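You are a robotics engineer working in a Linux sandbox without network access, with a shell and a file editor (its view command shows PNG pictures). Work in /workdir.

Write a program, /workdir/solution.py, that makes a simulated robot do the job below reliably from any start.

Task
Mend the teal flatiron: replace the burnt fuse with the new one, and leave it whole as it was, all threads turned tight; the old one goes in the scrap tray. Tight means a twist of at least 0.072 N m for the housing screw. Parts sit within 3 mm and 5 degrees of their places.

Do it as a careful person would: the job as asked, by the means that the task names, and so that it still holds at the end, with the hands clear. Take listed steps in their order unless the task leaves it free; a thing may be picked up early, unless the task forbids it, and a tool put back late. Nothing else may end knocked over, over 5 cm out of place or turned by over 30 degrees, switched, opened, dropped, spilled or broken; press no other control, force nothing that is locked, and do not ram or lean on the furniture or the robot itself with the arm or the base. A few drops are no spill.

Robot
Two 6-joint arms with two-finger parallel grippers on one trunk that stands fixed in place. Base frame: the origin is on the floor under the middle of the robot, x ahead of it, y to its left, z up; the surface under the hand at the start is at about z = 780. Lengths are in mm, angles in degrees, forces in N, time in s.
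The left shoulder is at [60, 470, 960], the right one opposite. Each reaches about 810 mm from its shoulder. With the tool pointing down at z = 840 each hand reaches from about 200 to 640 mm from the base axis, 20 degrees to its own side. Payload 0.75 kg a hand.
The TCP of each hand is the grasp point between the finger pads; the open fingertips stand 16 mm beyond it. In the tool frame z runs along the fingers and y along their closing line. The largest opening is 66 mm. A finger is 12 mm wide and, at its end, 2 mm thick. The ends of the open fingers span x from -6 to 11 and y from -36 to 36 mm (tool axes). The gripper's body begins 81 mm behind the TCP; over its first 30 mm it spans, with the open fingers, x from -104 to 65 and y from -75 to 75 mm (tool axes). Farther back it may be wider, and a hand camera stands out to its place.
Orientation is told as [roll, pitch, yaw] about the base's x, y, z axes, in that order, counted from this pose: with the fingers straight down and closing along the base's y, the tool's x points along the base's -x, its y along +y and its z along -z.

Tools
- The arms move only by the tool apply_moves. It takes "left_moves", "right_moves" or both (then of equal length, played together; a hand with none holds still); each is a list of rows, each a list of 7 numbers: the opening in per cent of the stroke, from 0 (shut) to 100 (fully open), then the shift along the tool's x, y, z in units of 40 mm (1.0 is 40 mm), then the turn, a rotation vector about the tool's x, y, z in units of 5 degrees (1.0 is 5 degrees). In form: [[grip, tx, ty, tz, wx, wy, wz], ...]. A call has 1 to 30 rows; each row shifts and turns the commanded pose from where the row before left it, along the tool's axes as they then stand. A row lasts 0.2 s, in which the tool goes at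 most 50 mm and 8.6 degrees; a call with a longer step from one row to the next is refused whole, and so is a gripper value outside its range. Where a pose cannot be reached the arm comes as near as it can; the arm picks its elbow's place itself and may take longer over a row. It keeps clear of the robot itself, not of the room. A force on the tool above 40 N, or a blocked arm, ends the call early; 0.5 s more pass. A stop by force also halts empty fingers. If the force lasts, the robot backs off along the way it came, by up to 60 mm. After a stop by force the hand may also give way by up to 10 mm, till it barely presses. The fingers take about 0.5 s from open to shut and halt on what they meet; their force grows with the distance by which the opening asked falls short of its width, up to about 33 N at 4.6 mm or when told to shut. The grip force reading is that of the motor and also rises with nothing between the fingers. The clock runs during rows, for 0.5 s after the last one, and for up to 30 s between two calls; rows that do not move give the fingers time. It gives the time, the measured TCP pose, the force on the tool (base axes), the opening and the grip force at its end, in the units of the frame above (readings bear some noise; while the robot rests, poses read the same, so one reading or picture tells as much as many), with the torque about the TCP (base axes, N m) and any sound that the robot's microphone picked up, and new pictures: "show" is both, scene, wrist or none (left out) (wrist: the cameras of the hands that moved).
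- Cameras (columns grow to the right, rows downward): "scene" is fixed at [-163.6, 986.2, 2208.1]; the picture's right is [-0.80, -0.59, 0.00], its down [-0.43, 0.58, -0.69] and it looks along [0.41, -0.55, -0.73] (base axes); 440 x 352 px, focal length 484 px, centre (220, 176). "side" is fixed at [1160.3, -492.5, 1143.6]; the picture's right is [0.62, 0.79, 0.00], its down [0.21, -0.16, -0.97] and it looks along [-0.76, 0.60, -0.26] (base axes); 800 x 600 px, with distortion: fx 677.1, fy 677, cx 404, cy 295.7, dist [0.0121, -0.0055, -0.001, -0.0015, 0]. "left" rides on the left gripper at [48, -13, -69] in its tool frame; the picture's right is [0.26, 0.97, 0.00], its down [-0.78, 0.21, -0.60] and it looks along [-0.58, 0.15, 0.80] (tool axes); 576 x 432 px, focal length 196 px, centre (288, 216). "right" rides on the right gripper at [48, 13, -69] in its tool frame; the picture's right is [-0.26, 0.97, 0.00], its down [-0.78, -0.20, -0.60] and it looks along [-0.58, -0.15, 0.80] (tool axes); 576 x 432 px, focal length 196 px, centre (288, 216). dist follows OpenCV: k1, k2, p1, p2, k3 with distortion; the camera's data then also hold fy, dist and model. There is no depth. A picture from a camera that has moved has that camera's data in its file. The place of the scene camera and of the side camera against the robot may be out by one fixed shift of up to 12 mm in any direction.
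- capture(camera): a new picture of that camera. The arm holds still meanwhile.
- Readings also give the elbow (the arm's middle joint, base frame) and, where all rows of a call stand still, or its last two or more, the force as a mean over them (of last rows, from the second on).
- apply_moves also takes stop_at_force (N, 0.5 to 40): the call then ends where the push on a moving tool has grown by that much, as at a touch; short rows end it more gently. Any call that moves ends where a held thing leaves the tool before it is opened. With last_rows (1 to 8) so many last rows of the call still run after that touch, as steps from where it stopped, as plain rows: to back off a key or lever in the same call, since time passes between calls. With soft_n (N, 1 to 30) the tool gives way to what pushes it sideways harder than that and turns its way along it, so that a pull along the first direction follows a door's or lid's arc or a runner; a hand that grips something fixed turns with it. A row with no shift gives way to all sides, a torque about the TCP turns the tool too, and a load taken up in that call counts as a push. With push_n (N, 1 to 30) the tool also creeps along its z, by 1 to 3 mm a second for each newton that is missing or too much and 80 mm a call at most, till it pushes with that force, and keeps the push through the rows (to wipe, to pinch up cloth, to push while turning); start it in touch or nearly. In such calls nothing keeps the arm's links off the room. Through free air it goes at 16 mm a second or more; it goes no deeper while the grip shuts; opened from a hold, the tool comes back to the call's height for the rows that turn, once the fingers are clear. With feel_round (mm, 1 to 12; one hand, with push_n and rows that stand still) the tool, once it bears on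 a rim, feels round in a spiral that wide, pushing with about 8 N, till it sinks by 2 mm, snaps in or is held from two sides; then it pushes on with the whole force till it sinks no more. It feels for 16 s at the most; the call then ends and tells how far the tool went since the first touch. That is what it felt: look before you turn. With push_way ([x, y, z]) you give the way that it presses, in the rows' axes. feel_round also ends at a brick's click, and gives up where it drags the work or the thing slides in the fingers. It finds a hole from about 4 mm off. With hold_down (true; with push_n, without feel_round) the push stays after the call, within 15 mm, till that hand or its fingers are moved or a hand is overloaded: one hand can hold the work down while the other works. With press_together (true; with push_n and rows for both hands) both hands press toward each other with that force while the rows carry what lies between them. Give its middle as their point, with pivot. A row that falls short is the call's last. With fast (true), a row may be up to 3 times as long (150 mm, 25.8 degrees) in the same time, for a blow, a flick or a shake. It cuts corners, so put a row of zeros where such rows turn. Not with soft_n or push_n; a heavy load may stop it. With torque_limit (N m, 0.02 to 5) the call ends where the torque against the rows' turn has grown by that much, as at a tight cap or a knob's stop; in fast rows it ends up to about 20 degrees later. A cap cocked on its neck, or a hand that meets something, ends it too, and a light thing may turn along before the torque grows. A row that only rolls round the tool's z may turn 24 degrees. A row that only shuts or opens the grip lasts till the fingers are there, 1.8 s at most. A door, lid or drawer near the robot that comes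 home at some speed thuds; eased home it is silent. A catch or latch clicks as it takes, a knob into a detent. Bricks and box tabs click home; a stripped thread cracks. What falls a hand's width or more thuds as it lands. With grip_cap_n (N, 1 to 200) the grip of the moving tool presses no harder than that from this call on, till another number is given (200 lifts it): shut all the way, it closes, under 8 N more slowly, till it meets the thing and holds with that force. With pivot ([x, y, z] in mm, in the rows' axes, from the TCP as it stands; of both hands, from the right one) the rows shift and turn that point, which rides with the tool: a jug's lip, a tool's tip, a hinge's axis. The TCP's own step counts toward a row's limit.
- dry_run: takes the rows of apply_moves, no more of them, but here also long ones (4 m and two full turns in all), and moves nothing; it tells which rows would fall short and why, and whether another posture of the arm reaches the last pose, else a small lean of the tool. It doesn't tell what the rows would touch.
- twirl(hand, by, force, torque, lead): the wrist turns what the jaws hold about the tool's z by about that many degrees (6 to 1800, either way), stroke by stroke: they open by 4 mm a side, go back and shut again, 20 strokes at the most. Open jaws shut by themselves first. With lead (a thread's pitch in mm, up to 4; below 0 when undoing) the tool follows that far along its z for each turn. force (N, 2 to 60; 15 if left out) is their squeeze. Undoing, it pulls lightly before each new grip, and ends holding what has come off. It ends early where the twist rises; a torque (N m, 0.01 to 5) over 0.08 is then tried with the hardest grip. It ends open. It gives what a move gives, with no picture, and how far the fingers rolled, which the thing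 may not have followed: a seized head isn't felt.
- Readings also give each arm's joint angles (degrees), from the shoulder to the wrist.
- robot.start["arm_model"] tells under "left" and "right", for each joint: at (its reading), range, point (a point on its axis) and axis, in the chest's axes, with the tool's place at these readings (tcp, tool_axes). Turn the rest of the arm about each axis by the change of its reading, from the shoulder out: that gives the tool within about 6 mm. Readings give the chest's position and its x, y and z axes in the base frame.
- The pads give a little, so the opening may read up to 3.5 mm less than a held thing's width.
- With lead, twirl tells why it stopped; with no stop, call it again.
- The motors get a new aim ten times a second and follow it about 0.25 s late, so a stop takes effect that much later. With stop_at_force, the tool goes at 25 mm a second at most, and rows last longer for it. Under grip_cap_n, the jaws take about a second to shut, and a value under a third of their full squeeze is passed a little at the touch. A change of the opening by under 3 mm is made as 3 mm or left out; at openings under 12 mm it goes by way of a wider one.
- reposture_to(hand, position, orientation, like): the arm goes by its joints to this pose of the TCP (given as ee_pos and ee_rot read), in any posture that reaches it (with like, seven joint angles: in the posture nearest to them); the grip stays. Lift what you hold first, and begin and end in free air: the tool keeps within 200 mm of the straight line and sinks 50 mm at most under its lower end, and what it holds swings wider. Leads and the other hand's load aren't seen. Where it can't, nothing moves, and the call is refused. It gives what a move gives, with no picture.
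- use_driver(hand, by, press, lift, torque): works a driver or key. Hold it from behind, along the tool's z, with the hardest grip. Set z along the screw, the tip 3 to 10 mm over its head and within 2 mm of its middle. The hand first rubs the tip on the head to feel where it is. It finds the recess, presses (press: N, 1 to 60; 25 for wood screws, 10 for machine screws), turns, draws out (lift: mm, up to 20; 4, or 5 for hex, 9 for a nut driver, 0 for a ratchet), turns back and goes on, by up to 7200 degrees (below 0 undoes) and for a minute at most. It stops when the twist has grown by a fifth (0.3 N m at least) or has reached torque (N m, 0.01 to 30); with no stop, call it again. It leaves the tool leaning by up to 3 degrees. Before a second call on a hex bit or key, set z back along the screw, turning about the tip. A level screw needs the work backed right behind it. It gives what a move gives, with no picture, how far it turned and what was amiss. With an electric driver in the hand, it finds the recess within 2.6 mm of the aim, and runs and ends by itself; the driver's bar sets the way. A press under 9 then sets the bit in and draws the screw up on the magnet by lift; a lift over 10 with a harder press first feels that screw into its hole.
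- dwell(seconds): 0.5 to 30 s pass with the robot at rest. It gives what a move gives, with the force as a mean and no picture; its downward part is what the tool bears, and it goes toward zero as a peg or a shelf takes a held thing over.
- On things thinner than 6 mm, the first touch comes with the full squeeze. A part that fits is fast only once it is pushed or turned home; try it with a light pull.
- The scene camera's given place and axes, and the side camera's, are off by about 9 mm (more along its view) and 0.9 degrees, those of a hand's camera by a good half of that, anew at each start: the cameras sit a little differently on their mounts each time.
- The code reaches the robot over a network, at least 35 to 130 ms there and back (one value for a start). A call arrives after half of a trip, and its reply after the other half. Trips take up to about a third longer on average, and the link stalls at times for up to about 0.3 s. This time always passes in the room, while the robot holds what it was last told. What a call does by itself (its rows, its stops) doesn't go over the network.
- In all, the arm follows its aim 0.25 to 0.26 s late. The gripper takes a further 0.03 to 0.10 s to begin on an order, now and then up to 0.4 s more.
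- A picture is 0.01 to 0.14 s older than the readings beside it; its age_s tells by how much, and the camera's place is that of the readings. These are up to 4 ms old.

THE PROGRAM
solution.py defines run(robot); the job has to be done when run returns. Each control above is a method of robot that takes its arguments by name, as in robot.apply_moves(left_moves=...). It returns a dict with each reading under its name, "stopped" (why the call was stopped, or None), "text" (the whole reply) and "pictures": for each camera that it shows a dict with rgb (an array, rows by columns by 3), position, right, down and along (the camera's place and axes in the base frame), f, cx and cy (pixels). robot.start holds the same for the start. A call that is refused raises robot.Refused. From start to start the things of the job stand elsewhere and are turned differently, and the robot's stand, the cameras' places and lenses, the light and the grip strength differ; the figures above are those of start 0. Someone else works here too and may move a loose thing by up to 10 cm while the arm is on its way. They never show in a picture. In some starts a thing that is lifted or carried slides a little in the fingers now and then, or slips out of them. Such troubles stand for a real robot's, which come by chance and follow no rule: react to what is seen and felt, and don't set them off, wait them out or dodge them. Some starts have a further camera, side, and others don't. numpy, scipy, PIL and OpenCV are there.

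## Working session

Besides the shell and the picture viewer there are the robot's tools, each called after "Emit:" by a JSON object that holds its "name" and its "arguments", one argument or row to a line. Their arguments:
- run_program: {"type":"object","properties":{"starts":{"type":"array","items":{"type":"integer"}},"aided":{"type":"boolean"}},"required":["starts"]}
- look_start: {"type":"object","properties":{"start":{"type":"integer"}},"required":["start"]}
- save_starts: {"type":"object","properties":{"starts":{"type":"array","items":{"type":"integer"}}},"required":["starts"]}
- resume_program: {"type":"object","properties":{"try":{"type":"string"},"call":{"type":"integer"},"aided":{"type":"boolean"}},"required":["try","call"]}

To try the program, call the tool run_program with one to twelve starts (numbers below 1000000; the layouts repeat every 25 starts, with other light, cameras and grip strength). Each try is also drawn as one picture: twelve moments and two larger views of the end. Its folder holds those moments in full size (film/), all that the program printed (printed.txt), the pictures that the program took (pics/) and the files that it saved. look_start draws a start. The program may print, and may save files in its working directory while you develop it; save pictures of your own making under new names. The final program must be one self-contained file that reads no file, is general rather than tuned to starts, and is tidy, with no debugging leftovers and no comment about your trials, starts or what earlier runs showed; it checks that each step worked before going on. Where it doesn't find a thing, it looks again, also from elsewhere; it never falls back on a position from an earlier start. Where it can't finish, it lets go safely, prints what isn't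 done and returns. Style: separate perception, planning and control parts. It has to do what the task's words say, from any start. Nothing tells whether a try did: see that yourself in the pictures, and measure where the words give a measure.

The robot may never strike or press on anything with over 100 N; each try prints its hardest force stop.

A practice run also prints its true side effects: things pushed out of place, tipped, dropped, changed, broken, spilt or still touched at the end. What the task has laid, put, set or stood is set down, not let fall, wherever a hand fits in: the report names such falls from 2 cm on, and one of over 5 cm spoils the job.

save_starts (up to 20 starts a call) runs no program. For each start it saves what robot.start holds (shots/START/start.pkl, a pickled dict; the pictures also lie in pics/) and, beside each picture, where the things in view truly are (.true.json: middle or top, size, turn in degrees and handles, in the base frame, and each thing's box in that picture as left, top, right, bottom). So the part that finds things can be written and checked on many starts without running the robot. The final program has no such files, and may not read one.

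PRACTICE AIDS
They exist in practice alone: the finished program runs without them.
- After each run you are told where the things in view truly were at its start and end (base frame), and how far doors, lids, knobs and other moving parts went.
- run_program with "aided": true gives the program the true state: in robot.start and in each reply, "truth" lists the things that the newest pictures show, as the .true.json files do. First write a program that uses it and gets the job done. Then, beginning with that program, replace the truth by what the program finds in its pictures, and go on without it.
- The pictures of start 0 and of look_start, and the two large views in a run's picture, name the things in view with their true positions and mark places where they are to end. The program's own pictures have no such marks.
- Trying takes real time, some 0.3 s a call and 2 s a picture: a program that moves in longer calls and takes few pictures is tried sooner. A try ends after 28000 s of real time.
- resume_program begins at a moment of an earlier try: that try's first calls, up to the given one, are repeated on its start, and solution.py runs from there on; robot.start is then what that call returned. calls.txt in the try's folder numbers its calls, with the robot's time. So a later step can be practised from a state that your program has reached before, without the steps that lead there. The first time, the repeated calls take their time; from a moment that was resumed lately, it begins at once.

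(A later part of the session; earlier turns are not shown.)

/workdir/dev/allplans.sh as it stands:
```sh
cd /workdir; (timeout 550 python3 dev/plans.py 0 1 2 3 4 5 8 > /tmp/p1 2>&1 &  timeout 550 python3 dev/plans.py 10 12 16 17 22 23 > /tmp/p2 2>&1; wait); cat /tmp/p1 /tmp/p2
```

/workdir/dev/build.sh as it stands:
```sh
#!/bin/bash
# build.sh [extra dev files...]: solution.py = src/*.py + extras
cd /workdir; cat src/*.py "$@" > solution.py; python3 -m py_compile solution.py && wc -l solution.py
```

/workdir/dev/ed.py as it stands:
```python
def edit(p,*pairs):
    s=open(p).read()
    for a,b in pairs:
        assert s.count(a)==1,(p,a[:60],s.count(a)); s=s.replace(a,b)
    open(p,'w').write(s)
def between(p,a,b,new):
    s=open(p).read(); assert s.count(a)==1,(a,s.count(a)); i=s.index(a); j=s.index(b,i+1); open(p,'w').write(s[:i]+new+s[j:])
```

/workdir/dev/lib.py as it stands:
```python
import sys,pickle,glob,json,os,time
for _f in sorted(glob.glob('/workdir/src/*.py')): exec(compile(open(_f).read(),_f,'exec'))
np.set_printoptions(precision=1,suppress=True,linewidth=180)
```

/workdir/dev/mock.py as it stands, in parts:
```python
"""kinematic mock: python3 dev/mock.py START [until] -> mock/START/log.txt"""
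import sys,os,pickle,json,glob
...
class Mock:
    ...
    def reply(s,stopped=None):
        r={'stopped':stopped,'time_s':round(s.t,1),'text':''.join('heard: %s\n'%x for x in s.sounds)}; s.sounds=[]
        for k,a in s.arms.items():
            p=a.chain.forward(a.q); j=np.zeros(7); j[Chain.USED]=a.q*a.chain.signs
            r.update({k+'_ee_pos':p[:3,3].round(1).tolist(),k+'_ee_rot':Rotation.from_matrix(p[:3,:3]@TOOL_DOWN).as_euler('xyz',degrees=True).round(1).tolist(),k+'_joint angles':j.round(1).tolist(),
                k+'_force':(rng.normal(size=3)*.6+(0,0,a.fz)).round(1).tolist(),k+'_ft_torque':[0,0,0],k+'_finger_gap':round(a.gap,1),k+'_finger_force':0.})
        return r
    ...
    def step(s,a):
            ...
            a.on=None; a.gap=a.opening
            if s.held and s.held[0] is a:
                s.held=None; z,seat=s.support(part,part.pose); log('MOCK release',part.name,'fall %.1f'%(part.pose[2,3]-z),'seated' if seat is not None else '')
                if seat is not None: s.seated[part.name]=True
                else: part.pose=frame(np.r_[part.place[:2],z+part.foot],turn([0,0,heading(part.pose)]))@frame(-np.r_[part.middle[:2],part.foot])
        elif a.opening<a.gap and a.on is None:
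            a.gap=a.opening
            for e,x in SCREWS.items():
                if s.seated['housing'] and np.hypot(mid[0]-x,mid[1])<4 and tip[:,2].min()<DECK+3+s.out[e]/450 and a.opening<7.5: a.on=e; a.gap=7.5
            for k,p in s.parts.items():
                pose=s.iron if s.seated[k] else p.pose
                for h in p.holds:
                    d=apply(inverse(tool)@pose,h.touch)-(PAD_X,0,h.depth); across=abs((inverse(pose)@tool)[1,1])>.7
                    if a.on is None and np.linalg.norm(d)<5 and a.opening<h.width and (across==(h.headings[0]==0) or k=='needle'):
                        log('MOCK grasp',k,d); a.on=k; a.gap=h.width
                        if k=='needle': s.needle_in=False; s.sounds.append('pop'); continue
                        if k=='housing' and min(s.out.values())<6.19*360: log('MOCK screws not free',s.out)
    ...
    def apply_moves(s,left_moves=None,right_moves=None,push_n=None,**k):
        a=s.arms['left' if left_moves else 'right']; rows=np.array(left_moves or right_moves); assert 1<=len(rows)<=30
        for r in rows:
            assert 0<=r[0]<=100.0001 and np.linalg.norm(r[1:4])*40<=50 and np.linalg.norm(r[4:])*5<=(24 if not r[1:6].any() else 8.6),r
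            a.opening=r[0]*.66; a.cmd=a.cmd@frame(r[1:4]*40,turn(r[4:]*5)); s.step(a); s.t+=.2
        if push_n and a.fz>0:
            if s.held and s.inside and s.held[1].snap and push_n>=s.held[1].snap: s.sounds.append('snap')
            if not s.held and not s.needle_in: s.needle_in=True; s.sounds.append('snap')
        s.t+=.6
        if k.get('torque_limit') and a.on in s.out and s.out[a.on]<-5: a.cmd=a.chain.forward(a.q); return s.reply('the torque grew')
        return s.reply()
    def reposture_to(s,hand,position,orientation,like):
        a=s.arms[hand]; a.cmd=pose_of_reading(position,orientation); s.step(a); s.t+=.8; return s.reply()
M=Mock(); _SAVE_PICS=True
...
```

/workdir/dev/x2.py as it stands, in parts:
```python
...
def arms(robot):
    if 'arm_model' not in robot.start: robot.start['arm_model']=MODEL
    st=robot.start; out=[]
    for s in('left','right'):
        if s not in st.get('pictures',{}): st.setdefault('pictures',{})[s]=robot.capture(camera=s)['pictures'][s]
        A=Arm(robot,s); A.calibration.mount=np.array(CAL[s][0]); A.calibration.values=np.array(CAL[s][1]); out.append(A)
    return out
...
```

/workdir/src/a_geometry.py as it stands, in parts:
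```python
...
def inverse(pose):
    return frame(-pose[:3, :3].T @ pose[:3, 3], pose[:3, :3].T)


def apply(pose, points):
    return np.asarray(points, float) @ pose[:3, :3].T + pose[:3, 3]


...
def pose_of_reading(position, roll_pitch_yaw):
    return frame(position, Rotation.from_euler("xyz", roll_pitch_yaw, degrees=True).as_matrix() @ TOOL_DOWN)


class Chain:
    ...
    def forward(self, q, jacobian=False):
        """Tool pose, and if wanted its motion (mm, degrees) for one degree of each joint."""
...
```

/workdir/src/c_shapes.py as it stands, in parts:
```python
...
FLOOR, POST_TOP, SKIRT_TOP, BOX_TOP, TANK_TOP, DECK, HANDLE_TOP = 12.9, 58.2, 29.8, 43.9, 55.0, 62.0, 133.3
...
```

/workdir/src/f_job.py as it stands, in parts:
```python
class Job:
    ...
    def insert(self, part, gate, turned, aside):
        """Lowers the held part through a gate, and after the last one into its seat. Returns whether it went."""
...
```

```bash
cd /workdir; mkdir -p bak/05 && cp src/*.py bak/05/; cat dev/plans.py; python3 - <<'E'
import sys; sys.path.insert(0,'dev')
from ed import *
edit('dev/mock.py',
("if s.seated['housing'] and np.hypot(mid[0]-x,mid[1])<4 and tip[:,2].min()<DECK+3+s.out[e]/450 and a.opening<7.5: a.on=e; a.gap=7.5",
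 "h=apply(inverse(tool)@s.iron,(x,0,DECK+1.6+max(s.out[e],0)/450))\n                if s.seated['housing'] and abs(h[1])<4 and -3.5<h[0]<9 and h[2]<19 and tip[:,2].min()<DECK+3+s.out[e]/450 and a.opening<7.5: a.on=e; a.gap=7.5"),
("a.cmd=a.chain.forward(a.q); return s.reply('the torque grew')","a.cmd=a.chain.forward(a.q); a.free=a.q.copy(); return s.reply('the torque grew')"),
("a=s.arms[hand]; a.cmd=pose_of_reading(position,orientation); s.step(a)","a=s.arms[hand]; a.cmd=pose_of_reading(position,orientation); a.free=a.q.copy(); s.step(a)"))
E
time bash dev/allplans.sh | cut -c1-260
```

```text
"""planner only: python3 dev/plans.py starts... -> v/plans.png"""
import sys,os
os.environ['OMP_NUM_THREADS']='1'; os.environ['OPENBLAS_NUM_THREADS']='1'
starts=[int(a) for a in sys.argv[1:]]; src=open('/workdir/dev/mock.py').read().split('M=Mock()')[0]; ims=[]
for n in starts:
    sys.argv=['',str(n)]; exec(src); M=Mock(); J=_J[0]=Job(_Counted(M)); B=J.bench; Pn=J.planner; t0=time.time()
    J.iron.pose=B.board.pose=M.iron.copy(); J.tray.pose=M.tray.pose; heel,housing,tank,skirt,old,new,needle=J.parts.values(); new.pose=M.parts['new fuse'].pose
    B.loose=[J.tray,new]; B.map.bare[:]=True; B.map.bare[[0,-1]]=B.map.bare[:,[0,-1]]=True
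    for t in [J.iron,*B.loose,*M.extra]: B.map.bare&=~B.map.covered(t,6)
    out=[]; seq=[heel,housing,tank,skirt]; G=lambda g:'%s%d%s'%(g.arm.side[0].upper(),g.lean,'s' if g.hold.width<12 else '')
    V=lambda arm,T,o:'' if Pn.vantage(arm,J.iron,T,o) is not None else '!VANT'
    def H(part,g):
        if not part.anchors or part in B.loose: return V(g.arm,(part if part in B.loose else J.iron).pose@g.pose,g.hold.opening)
        if not g.helper: return '(NOHOLD)'
        p=g.helper[0],J.iron.pose@g.helper[1]
        o='(x%.0f l%.0f%s)'%(apply(inverse(J.iron.pose)@p[1],(0,0,TIP_Z))[0],np.degrees(np.arccos(-p[1][2,2])),V(p[0],p[1],20))
        B.hands=[Thing([OTHER_HAND],p[1])]; o+=V(g.arm,J.iron.pose@g.pose,g.hold.opening); B.hands=[]; return o
    def off(part): part.pose=J.iron.pose; J.iron.shapes=[s for s in J.iron.shapes if s not in part.shapes]; B.loose.append(part)
    for k,part in enumerate(seq):
        if k==1:
            g=[next(Pn.steadied_first(needle,Pn.first_grips(needle)))]; out.append('needle '+(G(g[0])+H(needle,g[0]) if g else 'NONE'))
            J.iron.shapes=[LOOSE_NEEDLE if s is NEEDLE else s for s in J.iron.shapes if s not in HEADS.values()]; housing.shapes=[HOUSING,LOOSE_NEEDLE]
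            for e in SCREWS: s=Pn.stance(e); out.append(e+' '+(s and '%s l%d t%d s%.0f%s'%(s.arm.side[0].upper(),s.lean,s.toward,s.swing,V(s.arm,stance_pose(s,J.iron.pose),28)) or 'NONE'))
        m=Pn.parking(seq[k:],[old,new])
        if not m: out.append(part.name+' NONE'); break
        out.append(part.name[:4]+' '+G(m.grip)+H(part,m.grip)); off(part); part.pose=m.pose
    else:
        floor=J.tray.pose[2,3]+TRAY_FLOOR
        for part,goals,way in((old,[B.laid(old,J.tray.place,heading(J.tray.pose)+y,floor) for y in range(0,360,30)],Pn.LIFT),(new,new.seats(J.iron.pose),Pn.way_out(new))):
            o=part.name[:3]
            for _ in range(3):
                m,direct=Pn.carry(part,goals,way)
                if not m: o+=' NONE'; break
                o+=' '+G(m.grip)+H(part,m.grip)
                if part not in B.loose: off(part)
                if not(direct and part is new): part.pose=m.pose
                if direct: break
            out.append(o)
    print(n,M.iron[:2,3].astype(int),' | '.join(out),'%.0fs'%(time.time()-t0),flush=True)
    im=np.full((150,300,3),255,np.uint8)
    for t in [B.board,*B.others(),*M.extra]:
        c=apply(inverse(M.iron)@t.pose,t.corners)[:,:2]; h=cv2.convexHull(np.int32(np.c_[150-c[:,0]/3,100+c[:,1]/3])); col=t.solids[0].colour[::-1]; cv2.fillPoly(im,[h],col)
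    cv2.putText(im,'%d %s'%(n,M.iron[:2,3].astype(int)),(5,14),0,.45,(0,0,0)); ims.append(im)
ims+=[ims[0]*0]*(-len(ims)%4); cv2.imwrite('/workdir/v/plans%d.png'%starts[0],np.vstack([np.hstack(ims[i:i+4]) for i in range(0,len(ims),4)]))
0 [455  33] heel R0(x-25 l50) | needle L8(x-45 l62) | rear R l16 t180 s22 | nose L l16 t0 s22 | hous L20 | tank L14 | skir L14 | bur R0 | new R0 8s
1 [405 -17] heel R0(x-6 l38) | needle L8(x-45 l62) | rear R l16 t180 s22 | nose L l16 t0 s22 | hous L20 | tank L8 | skir L14 | bur R0 | new R14 11s
2 [355 -17] heel R0(x-45 l62) | needle L8(x-45 l62) | rear R l16 t180 s22 | nose L l16 t0 s22 | hous L14 | tank L0 | skir L8 | bur R0 | new R0 12s
3 [455  84] heel R0(x-6 l38) | needle L8(x-45 l62) | rear R l16 t180 s22 | nose L l16 t0 s22 | hous L8 | tank L0 | skir L0 | bur R14 | new L20 8s
4 [405  33] heel R0(x-6 l38) | needle L8(x-45 l62) | rear R l16 t180 s22 | nose L l16 t0 s22 | hous L8 | tank L0 | skir L0 | bur R0 | new R20 10s
5 [355 133] heel R0(x-6 l38) | needle L8(x-45 l62) | rear R l16 t180 s22 | nose L l16 t0 s22 | hous L0 | tank L0 | skir L0 | bur R8 | new L14 10s
8 [505 133] heel R32(x-5 l50) | needle L8(x-45 l62) | rear R l29 t168 s18 | nose L l16 t0 s22 | hous L8 | tank L0 | skir L0 | bur L38s R14 | new L8 18s
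10 [355  33] heel R0(x-6 l38) | needle L8(x-45 l62) | rear R l16 t180 s22 | nose L l16 t0 s22 | hous L0 | tank L0 | skir L0 | bur R0 | new R0 9s
12 [405 133] heel R8(x-45 l62) | needle L8(x-45 l62) | rear R l16 t180 s22 | nose L l16 t0 s22 | hous L0 | tank L0 | skir L0 | bur R20 | new L0 9s
16 [405  83] heel R26(x-25 l50) | needle L8(x-45 l62) | rear R l16 t180 s22 | nose L l16 t0 s22 | hous L0 | tank L0 | skir L0 | bur R8 | new R8 23s
17 [455 133] heel L32(NOHOLD) | needle L8(x-45 l62) | rear R l20 t180 s22 | nose L l16 t0 s22 | hous L0 | tank L0 | skir L0 | bur R32 | new R32 8s
22 [505 183] heel L26(NOHOLD) | needle L14(x-44 l62) | rear R l38 t158 s15 | nose L l16 t0 s22 | hous L0 | tank L0 | skir L0 | bur L32 R26s | new L0 13s
23 [355  84] heel R0(x-6 l38) | needle L8(x-45 l62) | rear R l16 t180 s22 | nose L l16 t0 s22 | hous L0 | tank L0 | skir L0 | bur R0 | new L14 7s
real	1m19.545s
user	2m25.447s
sys	0m1.291s
```

```bash
cd /workdir
bash dev/build.sh dev/trace.py
```

```text
2279 solution.py
```

Emit:
{"name": "run_program", "arguments": {
  "starts": [125,126,127,128,129,130,133,135,137,142,147,148],
  "aided": true
}}

```text
start 125: the program ran to its end; ended at 2233 s after 1129 calls; force stops 0; side effects: none; picture: runs/058_start125/film.png
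truly, at the start (base frame, mm): black skirt middle [455.0, 33.0, 818.0], turned 90.0 degrees; teal housing middle [454.0, 32.0, 874.0], turned 90.0 degrees; new fuse middle [529.0, -142.0, 800.0], turned 84.0 degrees; housing screw middle [455.0, 114.0, 850.0], turned 90.0 degrees; red steam needle middle [455.0, 87.0, 841.0], turned 90.0 degrees; white heel rest middle [455.0, -84.0, 856.0], turned 90.0 degrees; scrap top [515.0, -290.0, 797.0], turned -90.0 degrees; cross screwdriver middle [400.0, -250.0, 808.0], turned -90.0 degrees; grey soleplate middle [455.0, 18.0, 822.0], turned 90.0 degrees; iron job board middle [515.0, 20.0, 791.0], turned -90.0 degrees; scrap tray middle [515.0, -290.0, 804.0], turned -90.0 degrees
truly, at the end (base frame, mm): black skirt middle [457.0, 37.0, 818.0], turned 90.0 degrees; teal housing middle [457.0, 36.0, 874.0], turned 90.0 degrees; new fuse middle [457.0, -34.0, 812.0], turned 91.0 degrees; housing screw middle [456.0, 118.0, 850.0], turned 109.0 degrees; red steam needle middle [456.0, 91.0, 841.0], turned 105.0 degrees; white heel rest middle [457.0, -80.0, 856.0], turned 90.0 degrees; burnt fuse middle [515.0, -290.0, 804.0], turned 90.0 degrees; scrap top [517.0, -289.0, 797.0], turned -90.0 degrees; cross screwdriver middle [400.0, -250.0, 808.0], turned -90.0 degrees; scrap tray middle [517.0, -289.0, 804.0], turned -90.0 degrees
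truly, parts that move: bit case lid turns from 0 (shut) to 165 (open) degrees: -0 at the start, -0 to -0 on the way, -0 at the end; large fibre router front antenna turns from 4 (shut) to 95 (open) degrees: 4.4 at the start, 4.4 to 4.4 on the way, 4.4 at the end

start 126: the program ran to its end; ended at 1382 s after 701 calls; force stops 0; side effects: none; picture: runs/058_start126/film.png
truly, at the start (base frame, mm): black skirt middle [405.0, -17.0, 818.0], turned 90.0 degrees; teal housing middle [404.0, -18.0, 874.0], turned 90.0 degrees; new fuse middle [512.0, -81.0, 800.0], turned 144.0 degrees; housing screw middle [405.0, 64.0, 850.0], turned 90.0 degrees; red steam needle middle [405.0, 37.0, 841.0], turned 90.0 degrees; white heel rest middle [404.0, -134.0, 856.0], turned 90.0 degrees; scrap top [465.0, -340.0, 797.0], turned -90.0 degrees; cross screwdriver middle [350.0, -300.0, 808.0], turned -90.0 degrees; iron job board middle [465.0, -30.0, 791.0], turned -90.0 degrees; scrap tray middle [465.0, -340.0, 804.0], turned -90.0 degrees
truly, at the end (base frame, mm): black skirt middle [405.0, -9.0, 818.0], turned 90.0 degrees; pale blue tank middle [494.0, 91.0, 807.0], turned 120.0 degrees; teal housing middle [352.0, 252.0, 845.0], turned -90.0 degrees; new fuse middle [512.0, -81.0, 800.0], turned 144.0 degrees; housing screw middle [351.0, 172.0, 821.0], turned 54.0 degrees; red steam needle middle [352.0, 197.0, 825.0], turned -93.0 degrees; white heel rest middle [412.0, -227.0, 835.0], turned -1.0 degrees; scrap top [465.0, -340.0, 797.0], turned -90.0 degrees; cross screwdriver middle [350.0, -300.0, 808.0], turned -90.0 degrees; scrap tray middle [465.0, -340.0, 804.0], turned -90.0 degrees; plastic cup middle [630.0, 570.0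, 830.0], turned -90.0 degrees
truly, parts that move: steel terminal screw turns from 0 (shut) to 1080 (open) degrees: -0 at the start, -0 to -0 on the way, -0 at the end; bit case lid turns from 0 (shut) to 165 (open) degrees: -0 at the start, -0 to -0 on the way, -0 at the end; large fibre router front antenna turns from 4 (shut) to 95 (open) degrees: 4.4 at the start, 4.4 to 4.4 on the way, 4.4 at the end
Stopped: no room for the skirt
Not done: take the skirt off; put the burnt fuse in the scrap tray; fit the new fuse; put the skirt on; put the tank on; put the housing on; turn the nose screw tight; turn the rear screw tight; push the needle home; put the heel rest on

start 127: the program ran to its end; ended at 2327 s after 1293 calls; force stops 0; side effects: none; picture: runs/058_start127/film.png
truly, at the start (base frame, mm): black skirt middle [355.0, -17.0, 818.0], turned 90.0 degrees; teal housing middle [354.0, -18.0, 874.0], turned 90.0 degrees; new fuse middle [453.0, -34.0, 800.0], turned 80.0 degrees; housing screw middle [355.0, 64.0, 850.0], turned 90.0 degrees; red steam needle middle [355.0, 37.0, 841.0], turned 90.0 degrees; white heel rest middle [355.0, -134.0, 856.0], turned 90.0 degrees; scrap top [379.0, -319.0, 797.0], turned 92.0 degrees; grey soleplate middle [355.0, -32.0, 822.0], turned 90.0 degrees; iron job board middle [415.0, -30.0, 791.0], turned -90.0 degrees; scrap tray middle [379.0, -319.0, 804.0], turned 92.0 degrees; cross screwdriver middle [300.0, -300.0, 808.0], turned -90.0 degrees; iron leaflet middle [695.0, 250.0, 913.0], turned -90.0 degrees
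truly, at the end (base frame, mm): black skirt middle [358.0, -13.0, 818.0], turned 90.0 degrees; teal housing middle [357.0, -14.0, 874.0], turned 90.0 degrees; new fuse middle [357.0, -84.0, 812.0], turned -90.0 degrees; housing screw middle [357.0, 68.0, 850.0], turned 57.0 degrees; red steam needle middle [357.0, 41.0, 841.0], turned 66.0 degrees; white heel rest middle [357.0, -130.0, 856.0], turned 90.0 degrees; burnt fuse middle [379.0, -317.0, 804.0], turned 92.0 degrees; scrap top [380.0, -319.0, 797.0], turned 92.0 degrees; scrap tray middle [379.0, -319.0, 804.0], turned 92.0 degrees; cross screwdriver middle [300.0, -300.0, 808.0], turned -90.0 degrees; plastic cup middle [580.0, 570.0, 830.0], turned -90.0 degrees
truly, parts that move: steel terminal screw turns from 0 (shut) to 1080 (open) degrees: -0 at the start, -0 to -0 on the way, -0 at the end; large fibre router front antenna turns from 4 (shut) to 95 (open) degrees: 4.4 at the start, 4.4 to 4.4 on the way, 4.4 at the end

start 128: the program ran to its end; ended at 1211 s after 551 calls; force stops 0; side effects: none; picture: runs/058_start128/film.png
truly, at the start (base frame, mm): black skirt middle [455.0, 83.0, 818.0], turned 90.0 degrees; teal housing middle [454.0, 82.0, 874.0], turned 90.0 degrees; new fuse middle [551.0, 77.0, 800.0], turned 99.0 degrees; housing screw middle [455.0, 164.0, 850.0], turned 90.0 degrees; red steam needle middle [455.0, 137.0, 841.0], turned 90.0 degrees; white heel rest middle [455.0, -34.0, 856.0], turned 90.0 degrees; scrap top [499.0, -191.0, 797.0], turned 82.0 degrees; cross screwdriver middle [400.0, -200.0, 808.0], turned -90.0 degrees; scrap tray middle [499.0, -191.0, 804.0], turned 82.0 degrees; grey soleplate middle [455.0, 68.0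, 822.0], turned 90.0 degrees; iron job board middle [515.0, 70.0, 791.0], turned -90.0 degrees; plastic cup middle [680.0, 670.0, 830.0], turned -90.0 degrees
truly, at the end (base frame, mm): black skirt middle [455.0, 84.0, 818.0], turned 90.0 degrees; pale blue tank middle [583.0, 201.0, 807.0], turned 31.0 degrees; teal housing middle [423.0, 350.0, 845.0], turned 90.0 degrees; new fuse middle [551.0, 77.0, 800.0], turned 99.0 degrees; housing screw middle [424.0, 241.0, 821.0], turned -178.0 degrees; housing screw middle [424.0, 431.0, 821.0], turned -37.0 degrees; red steam needle middle [422.0, 405.0, 826.0], turned 95.0 degrees; white heel rest middle [473.0, -277.0, 836.0], turned 90.0 degrees; scrap top [499.0, -191.0, 797.0], turned 82.0 degrees; cross screwdriver middle [400.0, -200.0, 808.0], turned -90.0 degrees
truly, parts that move: large fibre router front antenna turns from 4 (shut) to 95 (open) degrees: 4.4 at the start, 4.4 to 4.4 on the way, 4.4 at the end
Stopped: no room for the skirt
Not done: take the skirt off; put the burnt fuse in the scrap tray; fit the new fuse; put the skirt on; put the tank on; put the housing on; turn the nose screw tight; turn the rear screw tight; push the needle home; put the heel rest on

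start 129: the program ran to its end; ended at 2152 s after 1146 calls; force stops 0; side effects: none; picture: runs/058_start129/film.png
truly, at the start (base frame, mm): black skirt middle [405.0, 33.0, 818.0], turned 90.0 degrees; teal housing middle [404.0, 32.0, 874.0], turned 90.0 degrees; new fuse middle [516.0, -17.0, 800.0], turned -167.0 degrees; housing screw middle [405.0, 114.0, 850.0], turned 90.0 degrees; red steam needle middle [405.0, 87.0, 841.0], turned 90.0 degrees; white heel rest middle [405.0, -84.0, 856.0], turned 90.0 degrees; scrap top [460.0, -260.0, 797.0], turned 165.0 degrees; grey soleplate middle [405.0, 18.0, 822.0], turned 90.0 degrees; iron job board middle [465.0, 20.0, 791.0], turned -90.0 degrees; cross screwdriver middle [350.0, -250.0, 808.0], turned -90.0 degrees; scrap tray middle [460.0, -260.0, 804.0], turned 165.0 degrees
truly, at the end (base frame, mm): black skirt middle [406.0, 40.0, 818.0], turned 91.0 degrees; teal housing middle [406.0, 39.0, 874.0], turned 91.0 degrees; new fuse middle [407.0, -32.0, 812.0], turned -89.0 degrees; housing screw middle [405.0, 120.0, 850.0], turned -46.0 degrees; red steam needle middle [406.0, 93.0, 841.0], turned 95.0 degrees; white heel rest middle [408.0, -77.0, 856.0], turned 91.0 degrees; burnt fuse middle [461.0, -258.0, 804.0], turned 165.0 degrees; scrap top [461.0, -260.0, 797.0], turned 165.0 degrees; cross screwdriver middle [350.0, -250.0, 808.0], turned -90.0 degrees; scrap tray middle [461.0, -260.0, 804.0], turned 165.0 degrees; plastic cup middle [630.0, 620.0, 830.0], turned -90.0 degrees
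truly, parts that move: bit case lid turns from 0 (shut) to 165 (open) degrees: -0 at the start, -0 to -0 on the way, -0 at the end; large fibre router front antenna turns from 4 (shut) to 95 (open) degrees: 4.4 at the start, 4.4 to 4.4 on the way, 4.4 at the end

start 130: the program ran to its end; ended at 2495 s after 1419 calls; force stops 0; side effects: none; picture: runs/058_start130/film.png
truly, at the start (base frame, mm): black skirt middle [355.0, 133.0, 818.0], turned 90.0 degrees; teal housing middle [354.0, 132.0, 874.0], turned 90.0 degrees; new fuse middle [461.0, -13.0, 800.0], turned -53.0 degrees; housing screw middle [355.0, 214.0, 850.0], turned 90.0 degrees; red steam needle middle [355.0, 187.0, 841.0], turned 90.0 degrees; white heel rest middle [355.0, 16.0, 856.0], turned 90.0 degrees; scrap top [415.0, -190.0, 797.0], turned -90.0 degrees; cross screwdriver middle [300.0, -150.0, 808.0], turned -90.0 degrees; grey soleplate middle [355.0, 118.0, 822.0], turned 90.0 degrees; iron job board middle [415.0, 120.0, 791.0], turned -90.0 degrees; scrap tray middle [415.0, -190.0, 804.0], turned -90.0 degrees; iron leaflet middle [695.0, 400.0, 913.0], turned -90.0 degrees
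truly, at the end (base frame, mm): black skirt middle [357.0, 136.0, 818.0], turned 90.0 degrees; teal housing middle [357.0, 135.0, 874.0], turned 90.0 degrees; new fuse middle [356.0, 65.0, 812.0], turned 90.0 degrees; housing screw middle [357.0, 217.0, 850.0], turned 3.0 degrees; red steam needle middle [357.0, 190.0, 841.0], turned 53.0 degrees; white heel rest middle [356.0, 19.0, 856.0], turned 90.0 degrees; burnt fuse middle [414.0, -189.0, 804.0], turned 89.0 degrees; scrap top [416.0, -191.0, 797.0], turned -90.0 degrees; scrap tray middle [416.0, -191.0, 804.0], turned -90.0 degrees; plastic cup middle [580.0, 720.0, 830.0], turned -90.0 degrees; iron leaflet middle [695.0, 400.0, 913.0], turned -90.0 degrees
truly, parts that move: bit case lid turns from 0 (shut) to 165 (open) degrees: -0 at the start, -0 to -0 on the way, -0 at the end; brass terminal screw turns from 0 (shut) to 1080 (open) degrees: 360 at the start, 360 to 360 on the way, 360 at the end; large fibre router front antenna turns from 4 (shut) to 95 (open) degrees: 4.4 at the start, 4.4 to 4.4 on the way, 4.4 at the end

start 133: the program ran to its end; ended at 3055 s after 1773 calls; force stops 0; side effects: none; picture: runs/058_start133/film.png
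truly, at the start (base frame, mm): black skirt middle [505.0, 133.0, 818.0], turned 90.0 degrees; teal housing middle [504.0, 132.0, 874.0], turned 90.0 degrees; new fuse middle [417.0, 10.0, 799.0], turned -168.0 degrees; housing screw middle [505.0, 214.0, 850.0], turned 90.0 degrees; red steam needle middle [505.0, 187.0, 841.0], turned 90.0 degrees; white heel rest middle [505.0, 16.0, 856.0], turned 90.0 degrees; scrap top [553.0, -156.0, 797.0], turned -23.0 degrees; cross screwdriver middle [450.0, -150.0, 808.0], turned -90.0 degrees; scrap tray middle [553.0, -156.0, 804.0], turned -23.0 degrees; grey soleplate middle [505.0, 118.0, 822.0], turned 90.0 degrees; iron job board middle [565.0, 120.0, 791.0], turned -90.0 degrees
truly, at the end (base frame, mm): black skirt middle [507.0, 141.0, 818.0], turned 91.0 degrees; teal housing middle [507.0, 140.0, 874.0], turned 91.0 degrees; new fuse middle [508.0, 69.0, 812.0], turned 91.0 degrees; housing screw middle [505.0, 221.0, 850.0], turned 154.0 degrees; red steam needle middle [506.0, 194.0, 843.0], turned -25.0 degrees; white heel rest middle [655.0, -226.0, 837.0], turned 91.0 degrees; burnt fuse middle [555.0, -156.0, 804.0], turned -54.0 degrees; scrap top [555.0, -155.0, 797.0], turned -23.0 degrees
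truly, parts that move: bit case lid turns from 0 (shut) to 165 (open) degrees: -0 at the start, -0 to -0 on the way, -0 at the end; large fibre router front antenna turns from 4 (shut) to 95 (open) degrees: 4.4 at the start, 4.4 to 4.4 on the way, 4.4 at the end
Stopped: the fingers do not get the rear screw
Not done: turn the rear screw tight; push the needle home; put the heel rest on

start 135: the program ran to its end; ended at 2524 s after 1407 calls; force stops 0; side effects: none; picture: runs/058_start135/film.png
truly, at the start (base frame, mm): black skirt middle [355.0, 33.0, 818.0], turned 90.0 degrees; teal housing middle [354.0, 32.0, 874.0], turned 90.0 degrees; new fuse middle [460.0, -78.0, 800.0], turned 127.0 degrees; housing screw middle [355.0, 114.0, 850.0], turned 90.0 degrees; red steam needle middle [355.0, 87.0, 841.0], turned 90.0 degrees; white heel rest middle [355.0, -84.0, 856.0], turned 90.0 degrees; scrap top [425.0, -255.0, 797.0], turned -158.0 degrees; cross screwdriver middle [300.0, -250.0, 808.0], turned -90.0 degrees; grey soleplate middle [355.0, 18.0, 822.0], turned 90.0 degrees; scrap tray middle [425.0, -255.0, 804.0], turned -158.0 degrees; iron job board middle [415.0, 20.0, 791.0], turned -90.0 degrees
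truly, at the end (base frame, mm): black skirt middle [357.0, 36.0, 818.0], turned 90.0 degrees; teal housing middle [357.0, 35.0, 874.0], turned 90.0 degrees; new fuse middle [358.0, -35.0, 812.0], turned -90.0 degrees; housing screw middle [357.0, 117.0, 850.0], turned 10.0 degrees; red steam needle middle [357.0, 90.0, 841.0], turned 96.0 degrees; white heel rest middle [357.0, -81.0, 856.0], turned 90.0 degrees; burnt fuse middle [428.0, -253.0, 804.0], turned 22.0 degrees; scrap top [426.0, -255.0, 797.0], turned -158.0 degrees; cross screwdriver middle [300.0, -250.0, 808.0], turned -90.0 degrees; scrap tray middle [426.0, -255.0, 804.0], turned -158.0 degrees; plastic cup middle [580.0, 620.0, 830.0], turned -90.0 degrees
truly, parts that move: steel terminal screw turns from 0 (shut) to 1080 (open) degrees: -0 at the start, -0 to -0 on the way, -0 at the end; bit case lid turns from 0 (shut) to 165 (open) degrees: -0 at the start, -0 to -0 on the way, -0 at the end; large fibre router front antenna turns from 4 (shut) to 95 (open) degrees: 4.4 at the start, 4.4 to 4.4 on the way, 4.4 at the end

start 137: the program ran to its end; ended at 1019 s after 456 calls; force stops 0; side effects: none; picture: runs/058_start137/film.png
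truly, at the start (base frame, mm): black skirt middle [405.0, 133.0, 818.0], turned 90.0 degrees; teal housing middle [404.0, 132.0, 874.0], turned 90.0 degrees; new fuse middle [311.0, 73.0, 799.0], turned 140.0 degrees; housing screw middle [405.0, 214.0, 850.0], turned 90.0 degrees; red steam needle middle [405.0, 187.0, 841.0], turned 90.0 degrees; white heel rest middle [405.0, 16.0, 856.0], turned 90.0 degrees; scrap top [465.0, -190.0, 797.0], turned -90.0 degrees; cross screwdriver middle [350.0, -150.0, 808.0], turned -90.0 degrees; scrap tray middle [465.0, -190.0, 804.0], turned -90.0 degrees; grey soleplate middle [405.0, 118.0, 822.0], turned 90.0 degrees; iron job board middle [465.0, 120.0, 791.0], turned -90.0 degrees
truly, at the end (base frame, mm): black skirt middle [405.0, 133.0, 818.0], turned 91.0 degrees; teal housing middle [404.0, 132.0, 874.0], turned 90.0 degrees; new fuse middle [311.0, 73.0, 799.0], turned 140.0 degrees; housing screw middle [404.0, 214.0, 855.0], turned -133.0 degrees; red steam needle middle [403.0, 186.0, 844.0], turned 104.0 degrees; white heel rest middle [571.0, -207.0, 837.0], turned 0.0 degrees; scrap top [465.0, -190.0, 797.0], turned -90.0 degrees; scrap tray middle [465.0, -190.0, 804.0], turned -90.0 degrees
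truly, parts that move: bit case lid turns from 0 (shut) to 165 (open) degrees: -0 at the start, -0 to -0 on the way, -0 at the end; large fibre router front antenna turns from 4 (shut) to 95 (open) degrees: 4.4 at the start, 4.4 to 4.4 on the way, 4.4 at the end
Stopped: the housing is nowhere to be seen
Not done: take the housing off; take the tank off; take the skirt off; put the burnt fuse in the scrap tray; fit the new fuse; put the skirt on; put the tank on; put the housing on; turn the nose screw tight; turn the rear screw tight; push the needle home; put the heel rest on

start 142: the program ran to its end; ended at 1319 s after 756 calls; force stops 0; side effects: none; picture: runs/058_start142/film.png
truly, at the start (base frame, mm): black skirt middle [455.0, 133.0, 818.0], turned 90.0 degrees; teal housing middle [454.0, 132.0, 874.0], turned 90.0 degrees; new fuse middle [441.0, -44.0, 799.0], turned -170.0 degrees; housing screw middle [455.0, 214.0, 850.0], turned 90.0 degrees; red steam needle middle [455.0, 187.0, 841.0], turned 90.0 degrees; white heel rest middle [455.0, 16.0, 856.0], turned 90.0 degrees; scrap top [538.0, -161.0, 798.0], turned -31.0 degrees; cross screwdriver middle [400.0, -150.0, 808.0], turned -90.0 degrees; grey soleplate middle [455.0, 118.0, 822.0], turned 90.0 degrees; iron job board middle [515.0, 120.0, 791.0], turned -90.0 degrees; scrap tray middle [538.0, -161.0, 805.0], turned -31.0 degrees
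truly, at the end (base frame, mm): black skirt middle [455.0, 132.0, 818.0], turned 90.0 degrees; teal housing middle [455.0, 132.0, 874.0], turned 89.0 degrees; new fuse middle [441.0, -44.0, 799.0], turned -170.0 degrees; housing screw middle [456.0, 213.0, 855.0], turned 89.0 degrees; red steam needle middle [456.0, 186.0, 843.0], turned 95.0 degrees; white heel rest middle [563.0, 12.0, 836.0], turned 150.0 degrees; scrap top [538.0, -161.0, 798.0], turned -31.0 degrees
truly, parts that move: bit case lid turns from 0 (shut) to 165 (open) degrees: -0 at the start, -0 to -0 on the way, -0 at the end
Stopped: the fingers do not get the rear screw
Not done: undo the rear screw; take the housing off; take the tank off; take the skirt off; put the burnt fuse in the scrap tray; fit the new fuse; put the skirt on; put the tank on; put the housing on; turn the nose screw tight; turn the rear screw tight; push the needle home; put the heel rest on

start 147: the program ran to its end; ended at 2061 s after 1103 calls; force stops 0; side effects: none; picture: runs/058_start147/film.png
truly, at the start (base frame, mm): black skirt middle [505.0, 183.0, 818.0], turned 90.0 degrees; teal housing middle [504.0, 182.0, 874.0], turned 90.0 degrees; new fuse middle [413.0, 108.0, 799.0], turned -14.0 degrees; housing screw middle [505.0, 264.0, 850.0], turned 90.0 degrees; red steam needle middle [505.0, 237.0, 841.0], turned 90.0 degrees; white heel rest middle [505.0, 66.0, 856.0], turned 90.0 degrees; scrap top [565.0, -140.0, 797.0], turned -90.0 degrees; cross screwdriver middle [450.0, -100.0, 808.0], turned -90.0 degrees; grey soleplate middle [505.0, 168.0, 822.0], turned 90.0 degrees; scrap tray middle [565.0, -140.0, 804.0], turned -90.0 degrees; iron job board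 middle [565.0, 170.0, 791.0], turned -90.0 degrees
truly, at the end (base frame, mm): black skirt middle [506.0, 183.0, 818.0], turned 90.0 degrees; teal housing middle [506.0, 181.0, 874.0], turned 90.0 degrees; new fuse middle [506.0, 112.0, 812.0], turned -90.0 degrees; housing screw middle [504.0, 263.0, 857.0], turned -127.0 degrees; red steam needle middle [506.0, 237.0, 843.0], turned 98.0 degrees; white heel rest middle [643.0, 401.0, 837.0], turned 30.0 degrees; burnt fuse middle [568.0, -139.0, 804.0], turned 90.0 degrees; scrap top [566.0, -139.0, 797.0], turned -90.0 degrees
truly, parts that move: bit case lid turns from 0 (shut) to 165 (open) degrees: -0 at the start, -0 to -0 on the way, -0 at the end
Stopped: the fingers do not get round the nose screw
Not done: turn the nose screw tight; turn the rear screw tight; push the needle home; put the heel rest on

start 148: the program ran to its end; ended at 976 s after 446 calls; force stops 0; side effects: none; picture: runs/058_start148/film.png
truly, at the start (base frame, mm): black skirt middle [355.0, 83.0, 818.0], turned 90.0 degrees; teal housing middle [354.0, 82.0, 874.0], turned 90.0 degrees; new fuse middle [455.0, -14.0, 800.0], turned 147.0 degrees; housing screw middle [355.0, 164.0, 850.0], turned 90.0 degrees; red steam needle middle [355.0, 137.0, 841.0], turned 90.0 degrees; white heel rest middle [355.0, -34.0, 856.0], turned 90.0 degrees; scrap top [431.0, -204.0, 798.0], turned 31.0 degrees; grey soleplate middle [355.0, 68.0, 822.0], turned 90.0 degrees; iron job board middle [415.0, 70.0, 791.0], turned -90.0 degrees; cross screwdriver middle [300.0, -200.0, 808.0], turned -90.0 degrees; scrap tray middle [431.0, -204.0, 805.0], turned 31.0 degrees; iron leaflet middle [695.0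, 350.0, 913.0], turned -90.0 degrees
truly, at the end (base frame, mm): black skirt middle [354.0, 85.0, 818.0], turned 91.0 degrees; teal housing middle [354.0, 84.0, 874.0], turned 92.0 degrees; new fuse middle [455.0, -14.0, 800.0], turned 147.0 degrees; housing screw middle [353.0, 163.0, 856.0], turned -174.0 degrees; red steam needle middle [353.0, 138.0, 843.0], turned 111.0 degrees; white heel rest middle [503.0, -67.0, 837.0], turned 90.0 degrees; scrap top [431.0, -204.0, 798.0], turned 31.0 degrees; cross screwdriver middle [300.0, -200.0, 808.0], turned -90.0 degrees; plastic cup middle [580.0, 670.0, 830.0], turned -90.0 degrees; scrap tray middle [431.0, -204.0, 805.0], turned 31.0 degrees
truly, parts that move: steel terminal screw turns from 0 (shut) to 1080 (open) degrees: -0 at the start, -0 to -0 on the way, -0 at the end; bit case lid turns from 0 (shut) to 165 (open) degrees: -0 at the start, -0 to -0 on the way, -0 at the end; large fibre router front antenna turns from 4 (shut) to 95 (open) degrees: 4.4 at the start, 4.4 to 4.4 on the way, 4.4 at the end
Stopped: the housing is nowhere to be seen
Not done: take the housing off; take the tank off; take the skirt off; put the burnt fuse in the scrap tray; fit the new fuse; put the skirt on; put the tank on; put the housing on; turn the nose screw tight; turn the rear screw tight; push the needle home; put the heel rest on
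```

```bash
cd /workdir; for d in runs/058_*; do echo "--- $d"; grep -e '\*\*' -e '== end' $d/log.txt | cut -c1-130; done
```

```text
--- runs/058_start125
2232.5 1129 == end wall 3427
--- runs/058_start126
 569.0  268  ** Mishap the fingers do not get the nose screw
 920.8  438    ** Caught the housing does not come free
1263.0  635 ** Mishap no room for the skirt
1291.4  651 ** Mishap no room for the skirt
1319.8  667 ** Mishap no room for the skirt
1348.5  683 ** Mishap no room for the skirt
1377.1  699 ** Mishap no room for the skirt
1377.1  699 ** Stuck no room for the skirt
1382.4  701 == end wall 2142
--- runs/058_start127
1329.8  705   ** Mishap the tank slipped from the fingers
1345.6  714      ** Mishap the tank was not where it had been
1414.5  769   ** Mishap the housing slipped from the fingers
1417.8  772      ** Mishap the housing has moved
1797.6  990 ** Mishap the nose screw has not gone tight
2327.4 1293 == end wall 3498
--- runs/058_start128
1088.5  497 ** Mishap no room for the skirt
1117.7  510 ** Mishap no room for the skirt
1146.9  523 ** Mishap no room for the skirt
1176.2  536 ** Mishap no room for the skirt
1205.4  549 ** Mishap no room for the skirt
1205.4  549 ** Stuck no room for the skirt
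1210.8  551 == end wall 1985
--- runs/058_start129
2151.5 1146 == end wall 3315
--- runs/058_start130
1288.1  720 ** Mishap the new fuse does not go in
2495.2 1419 == end wall 3775
--- runs/058_start133
 687.5  350  ** Mishap the fingers do not get the rear screw
1819.1 1018   ** Mishap the fingers do not get round the nose screw
2381.0 1329  ** Mishap the fingers do not get the rear screw
2473.1 1408  ** Mishap the fingers do not get the rear screw
2538.4 1453  ** Mishap the fingers do not get the rear screw
2606.0 1503  ** Mishap the fingers do not get the rear screw
3047.6 1771  ** Mishap the fingers do not get the rear screw
3047.6 1771 ** Stuck the fingers do not get the rear screw
3054.8 1773 == end wall 5334
--- runs/058_start135
1142.3  565      ** Mishap the skirt slipped from the fingers
1738.9  927 ** Mishap the nose screw has not gone tight
2291.0 1233 ** Mishap the rear screw has not gone tight
2524.4 1407 == end wall 3970
--- runs/058_start137
 931.7  411     ** Mishap the housing slipped from the fingers
1012.4  454   ** Stuck the housing is nowhere to be seen
1019.4  456 == end wall 1703
--- runs/058_start142
 676.0  348  ** Mishap the fingers do not get the rear screw
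1089.2  589  ** Mishap the fingers do not get the rear screw
1151.6  632  ** Mishap the fingers do not get the rear screw
1244.2  706  ** Mishap the fingers do not get the rear screw
1312.1  754  ** Mishap the fingers do not get the rear screw
1312.1  754 ** Stuck the fingers do not get the rear screw
1319.3  756 == end wall 2341
--- runs/058_start147
1982.3 1030   ** Mishap the fingers do not get round the nose screw
2001.9 1049   ** Mishap the fingers do not get round the nose screw
2019.5 1066   ** Mishap the fingers do not get round the nose screw
2039.1 1085   ** Mishap the fingers do not get round the nose screw
2055.7 1101   ** Mishap the fingers do not get round the nose screw
2055.7 1101 ** Stuck the fingers do not get round the nose screw
2061.3 1103 == end wall 3338
--- runs/058_start148
 878.6  397     ** Mishap the housing slipped from the fingers
 970.0  444   ** Stuck the housing is nowhere to be seen
 975.6  446 == end wall 1602
```

```bash
cd /workdir; cat dev/turns.py; cat dev/tr.py; cat dev/rv.py; cat dev/sl.sh; grep '==' runs/058_start125/log.txt
```

```text
"""true screw angle over a run: turns.py run"""
import sys,pickle,glob,re,numpy as np
for run in sys.argv[1:]:
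    d='/workdir/runs/'+run; D=pickle.load(open(d+'/views.pkl','rb'))[1]; L=open(d+'/log.txt').read().splitlines()
    fing={}; acc={'rear':0,'nose':0}; end=None
    for l in L:
        m=re.search(r'>stand_over (\w+)',l)
        if m: end=m.group(1)
        m=re.search(r'<strokes \[(\d+),([-\d.]+),',l)
        if m: acc[end]-=int(m.group(1))*float(m.group(2))
        m=re.search(r'VIEW (\d+)',l)
        if m: fing[int(m.group(1))]=dict(acc)
    for end,sgn in(('rear',-1),('nose',1)):
        tot=0; last=0; lf=0; out=[]
        for k,v in enumerate(D):
            sp=[t for t in v['truth'] if t['name']=='black skirt' or t['name']=='grey soleplate']
            if sp: ref=sp[0]
            for t in v['truth']:
                if t['name']=='housing screw' and (t['centre'][1]-ref['centre'][1])*sgn>0 and k in fing:
                    a=t['yaw']-ref['yaw']; e=(fing[k][end]-lf)*.8; step=e+(a-last-e+180)%360-180
                    if abs(step)>3 or e: out.append('%d:%.0f/%.0f z%d'%(k,tot+step,fing[k][end],t['centre'][2]))
                    tot+=step; last=a; lf=fing[k][end]
        print(run,end,' '.join(out))
"""true states over a run: tr.py run name-substrings [from_t to_t]"""
import sys,pickle,numpy as np
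run=sys.argv[1]; keys=sys.argv[2].split(','); t0,t1=(float(sys.argv[3]),float(sys.argv[4])) if len(sys.argv)>3 else (0,1e9)
D=pickle.load(open('/workdir/runs/'+run+'/views.pkl','rb'))[1]; last={}
for k,v in enumerate(D):
    if not t0<=v['t']<=t1: continue
    out=[]
    for t in v['truth']:
        if any(s in t['name'] for s in keys) and 'centre' in t and 'driver' not in t['name']:
            s='%s %s y%s t%s'%(t['name'].split()[-1],[round(x) for x in t['centre']],t.get('yaw'),t.get('tilt'))
            if s not in last.get(t['name'],[])[-2:]: out.append(s)
            last.setdefault(t['name'],[]).append(s)
    if out: print('v%d %.0f %s'%(k,v['t'],v['held'] or ''),' | '.join(out))
"""load the views of a run: V=load('054_start30'); V[k].bench is the belief just before that view"""
exec(open('/workdir/dev/lib.py').read())
sys.path.insert(0,'/workdir/dev')
def _shape(n): return HEADS[n[6:]] if n.startswith('HEADS.') else globals()[n]
class Views:
    def __init__(s,run):
        s.dir=glob.glob('/workdir/runs/'+run)[0] if not run.startswith('/') else run
        s.model,s.D=pickle.load(open(s.dir+'/views.pkl','rb'))
        s.files=[f for f in sorted(glob.glob(s.dir+'/pics/*.png'),key=lambda f:int(f.split('/')[-1].split('_')[0])) if not f.split('/')[-1].startswith('000')] or sorted(glob.glob(s.dir+'/v*.png'))
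    def __len__(s): return len(s.D)
    def __getitem__(s,k):
        d=s.D[k]; c=Calibration(Chain(s.model[d['side']],np.array([0,0,960.])),d['mount']); c.values=d['values']
        raw=cv2.imread(s.files[k])[...,::-1].copy(); v=View(dict(d['pic'],rgb=raw),c,d['q'],d['gap']); v.develop(d['gains']); v.raw=raw; v.name='%s v%d'%(s.dir.split('start')[-1],k); v.d=d; v.truth=d['truth']
        B=v.bench=Bench(Thing([_shape(n) for n in d['iron'][0]],d['iron'][1],'iron')); B.board.pose=d['board']; B.loose=[Thing([_shape(n) for n in sh],p,nm) for nm,sh,p in d['loose']]
        v.balance(B.board,B.others()); return v
    def true(s,k,name): return [t for t in s.D[k]['truth'] if name in t['name']]
load=Views
def draw(view,outlines=(),s=2,crop=None,gam=.8,label='',r=.8):
    im=cv2.resize(np.clip(view.rgb,0,255).astype(np.uint8),None,fx=s,fy=s,interpolation=cv2.INTER_CUBIC); im=(255*(im/255.)**gam).astype(np.uint8)
    for o,P in outlines:
        for a,w,e in zip(view.project(apply(P,o.points)),o.weights,o.misses(P)):
            if abs(a).max()<3000: cv2.circle(im,(int((a[0]*s-.5)*8),int((a[1]*s-.5)*8)),int(8*r),(0,255,0) if w>.3 and abs(e)<1.2 else (255,0,255),-1,cv2.LINE_AA,3)
    if crop is not None: im=im[int(crop[1]*s):int(crop[3]*s),int(crop[0]*s):int(crop[2]*s)].copy()
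    cv2.putText(im,view.name+' '+label,(3,12),0,.45,(255,255,0),1,cv2.LINE_AA); return im
def show(v,thing=None,spread=Bench.LYING,**k):
    thing=thing or v.bench.iron; S=v.bench.sighting(thing,[v],spread)
    return draw(v,[(S.outlines[0],S.pose)],label='q%.2f n%d'%(S.quality,S.count),**k)
def around(v,p,w=60,h=45):
    u=np.clip(v.project(np.array(p,float)),(w,h),v.size-(w,h)).astype(int); return (u[0]-w,u[1]-h,u[0]+w,u[1]+h)
def sheet(ims,cols=2,out='/workdir/v/m.png'):
    h=max(i.shape[0] for i in ims); w=max(i.shape[1] for i in ims); ims=[np.pad(i,((0,h-i.shape[0]),(0,w-i.shape[1]),(0,0))) for i in ims]; ims+=[ims[0]*0]*(-len(ims)%cols)
    cv2.imwrite(out,np.vstack([np.hstack(ims[i:i+cols]) for i in range(0,len(ims),cols)])[...,::-1])
#!/bin/bash
# compact screw log: sl.sh run from-pattern
awk "/$2/{f=1} f" /workdir/runs/$1/log.txt | grep -v -e '<settle' -e '<sink' -e '<travel' -e '<grip' -e '<shift' | sed -e 's/\[[0-9. -]*\] e\[/e[/; s/needle[^|]*|//; s/  */ /g; s/ sd .*//; s/<strokes \(\[[^]]*\]\) \[[0-9. -]*\]/S\1/; s/soleplate/sp/; s/ t0\b//g; s/\.0\b//g; s/^ *[0-9.]* //' | cut -c1-${3:-110}
   0.0    0 == find the iron, the new fuse and the scrap tray wall 0
 178.3   73 == take the heel rest off wall 232
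 313.7  124 == free the needle wall 532
 364.1  158 == undo the nose screw wall 625
 644.2  265 == undo the rear screw wall 1052
 925.1  380 == take the housing off wall 1599
1014.8  418 == take the tank off wall 1743
1071.5  455 == take the skirt off wall 1816
1116.5  485 == put the burnt fuse in the scrap tray wall 1871
1170.6  521 == fit the new fuse wall 1929
1210.9  554 == put the skirt on wall 1986
1277.4  603 == put the tank on wall 2058
1332.0  652 == put the housing on wall 2111
1407.4  715 == turn the nose screw tight wall 2214
1735.6  862 == turn the rear screw tight wall 2758
2113.8 1050 == push the needle home wall 3305
2144.8 1070 == put the heel rest on wall 3334
2232.5 1129 == end wall 3427
```

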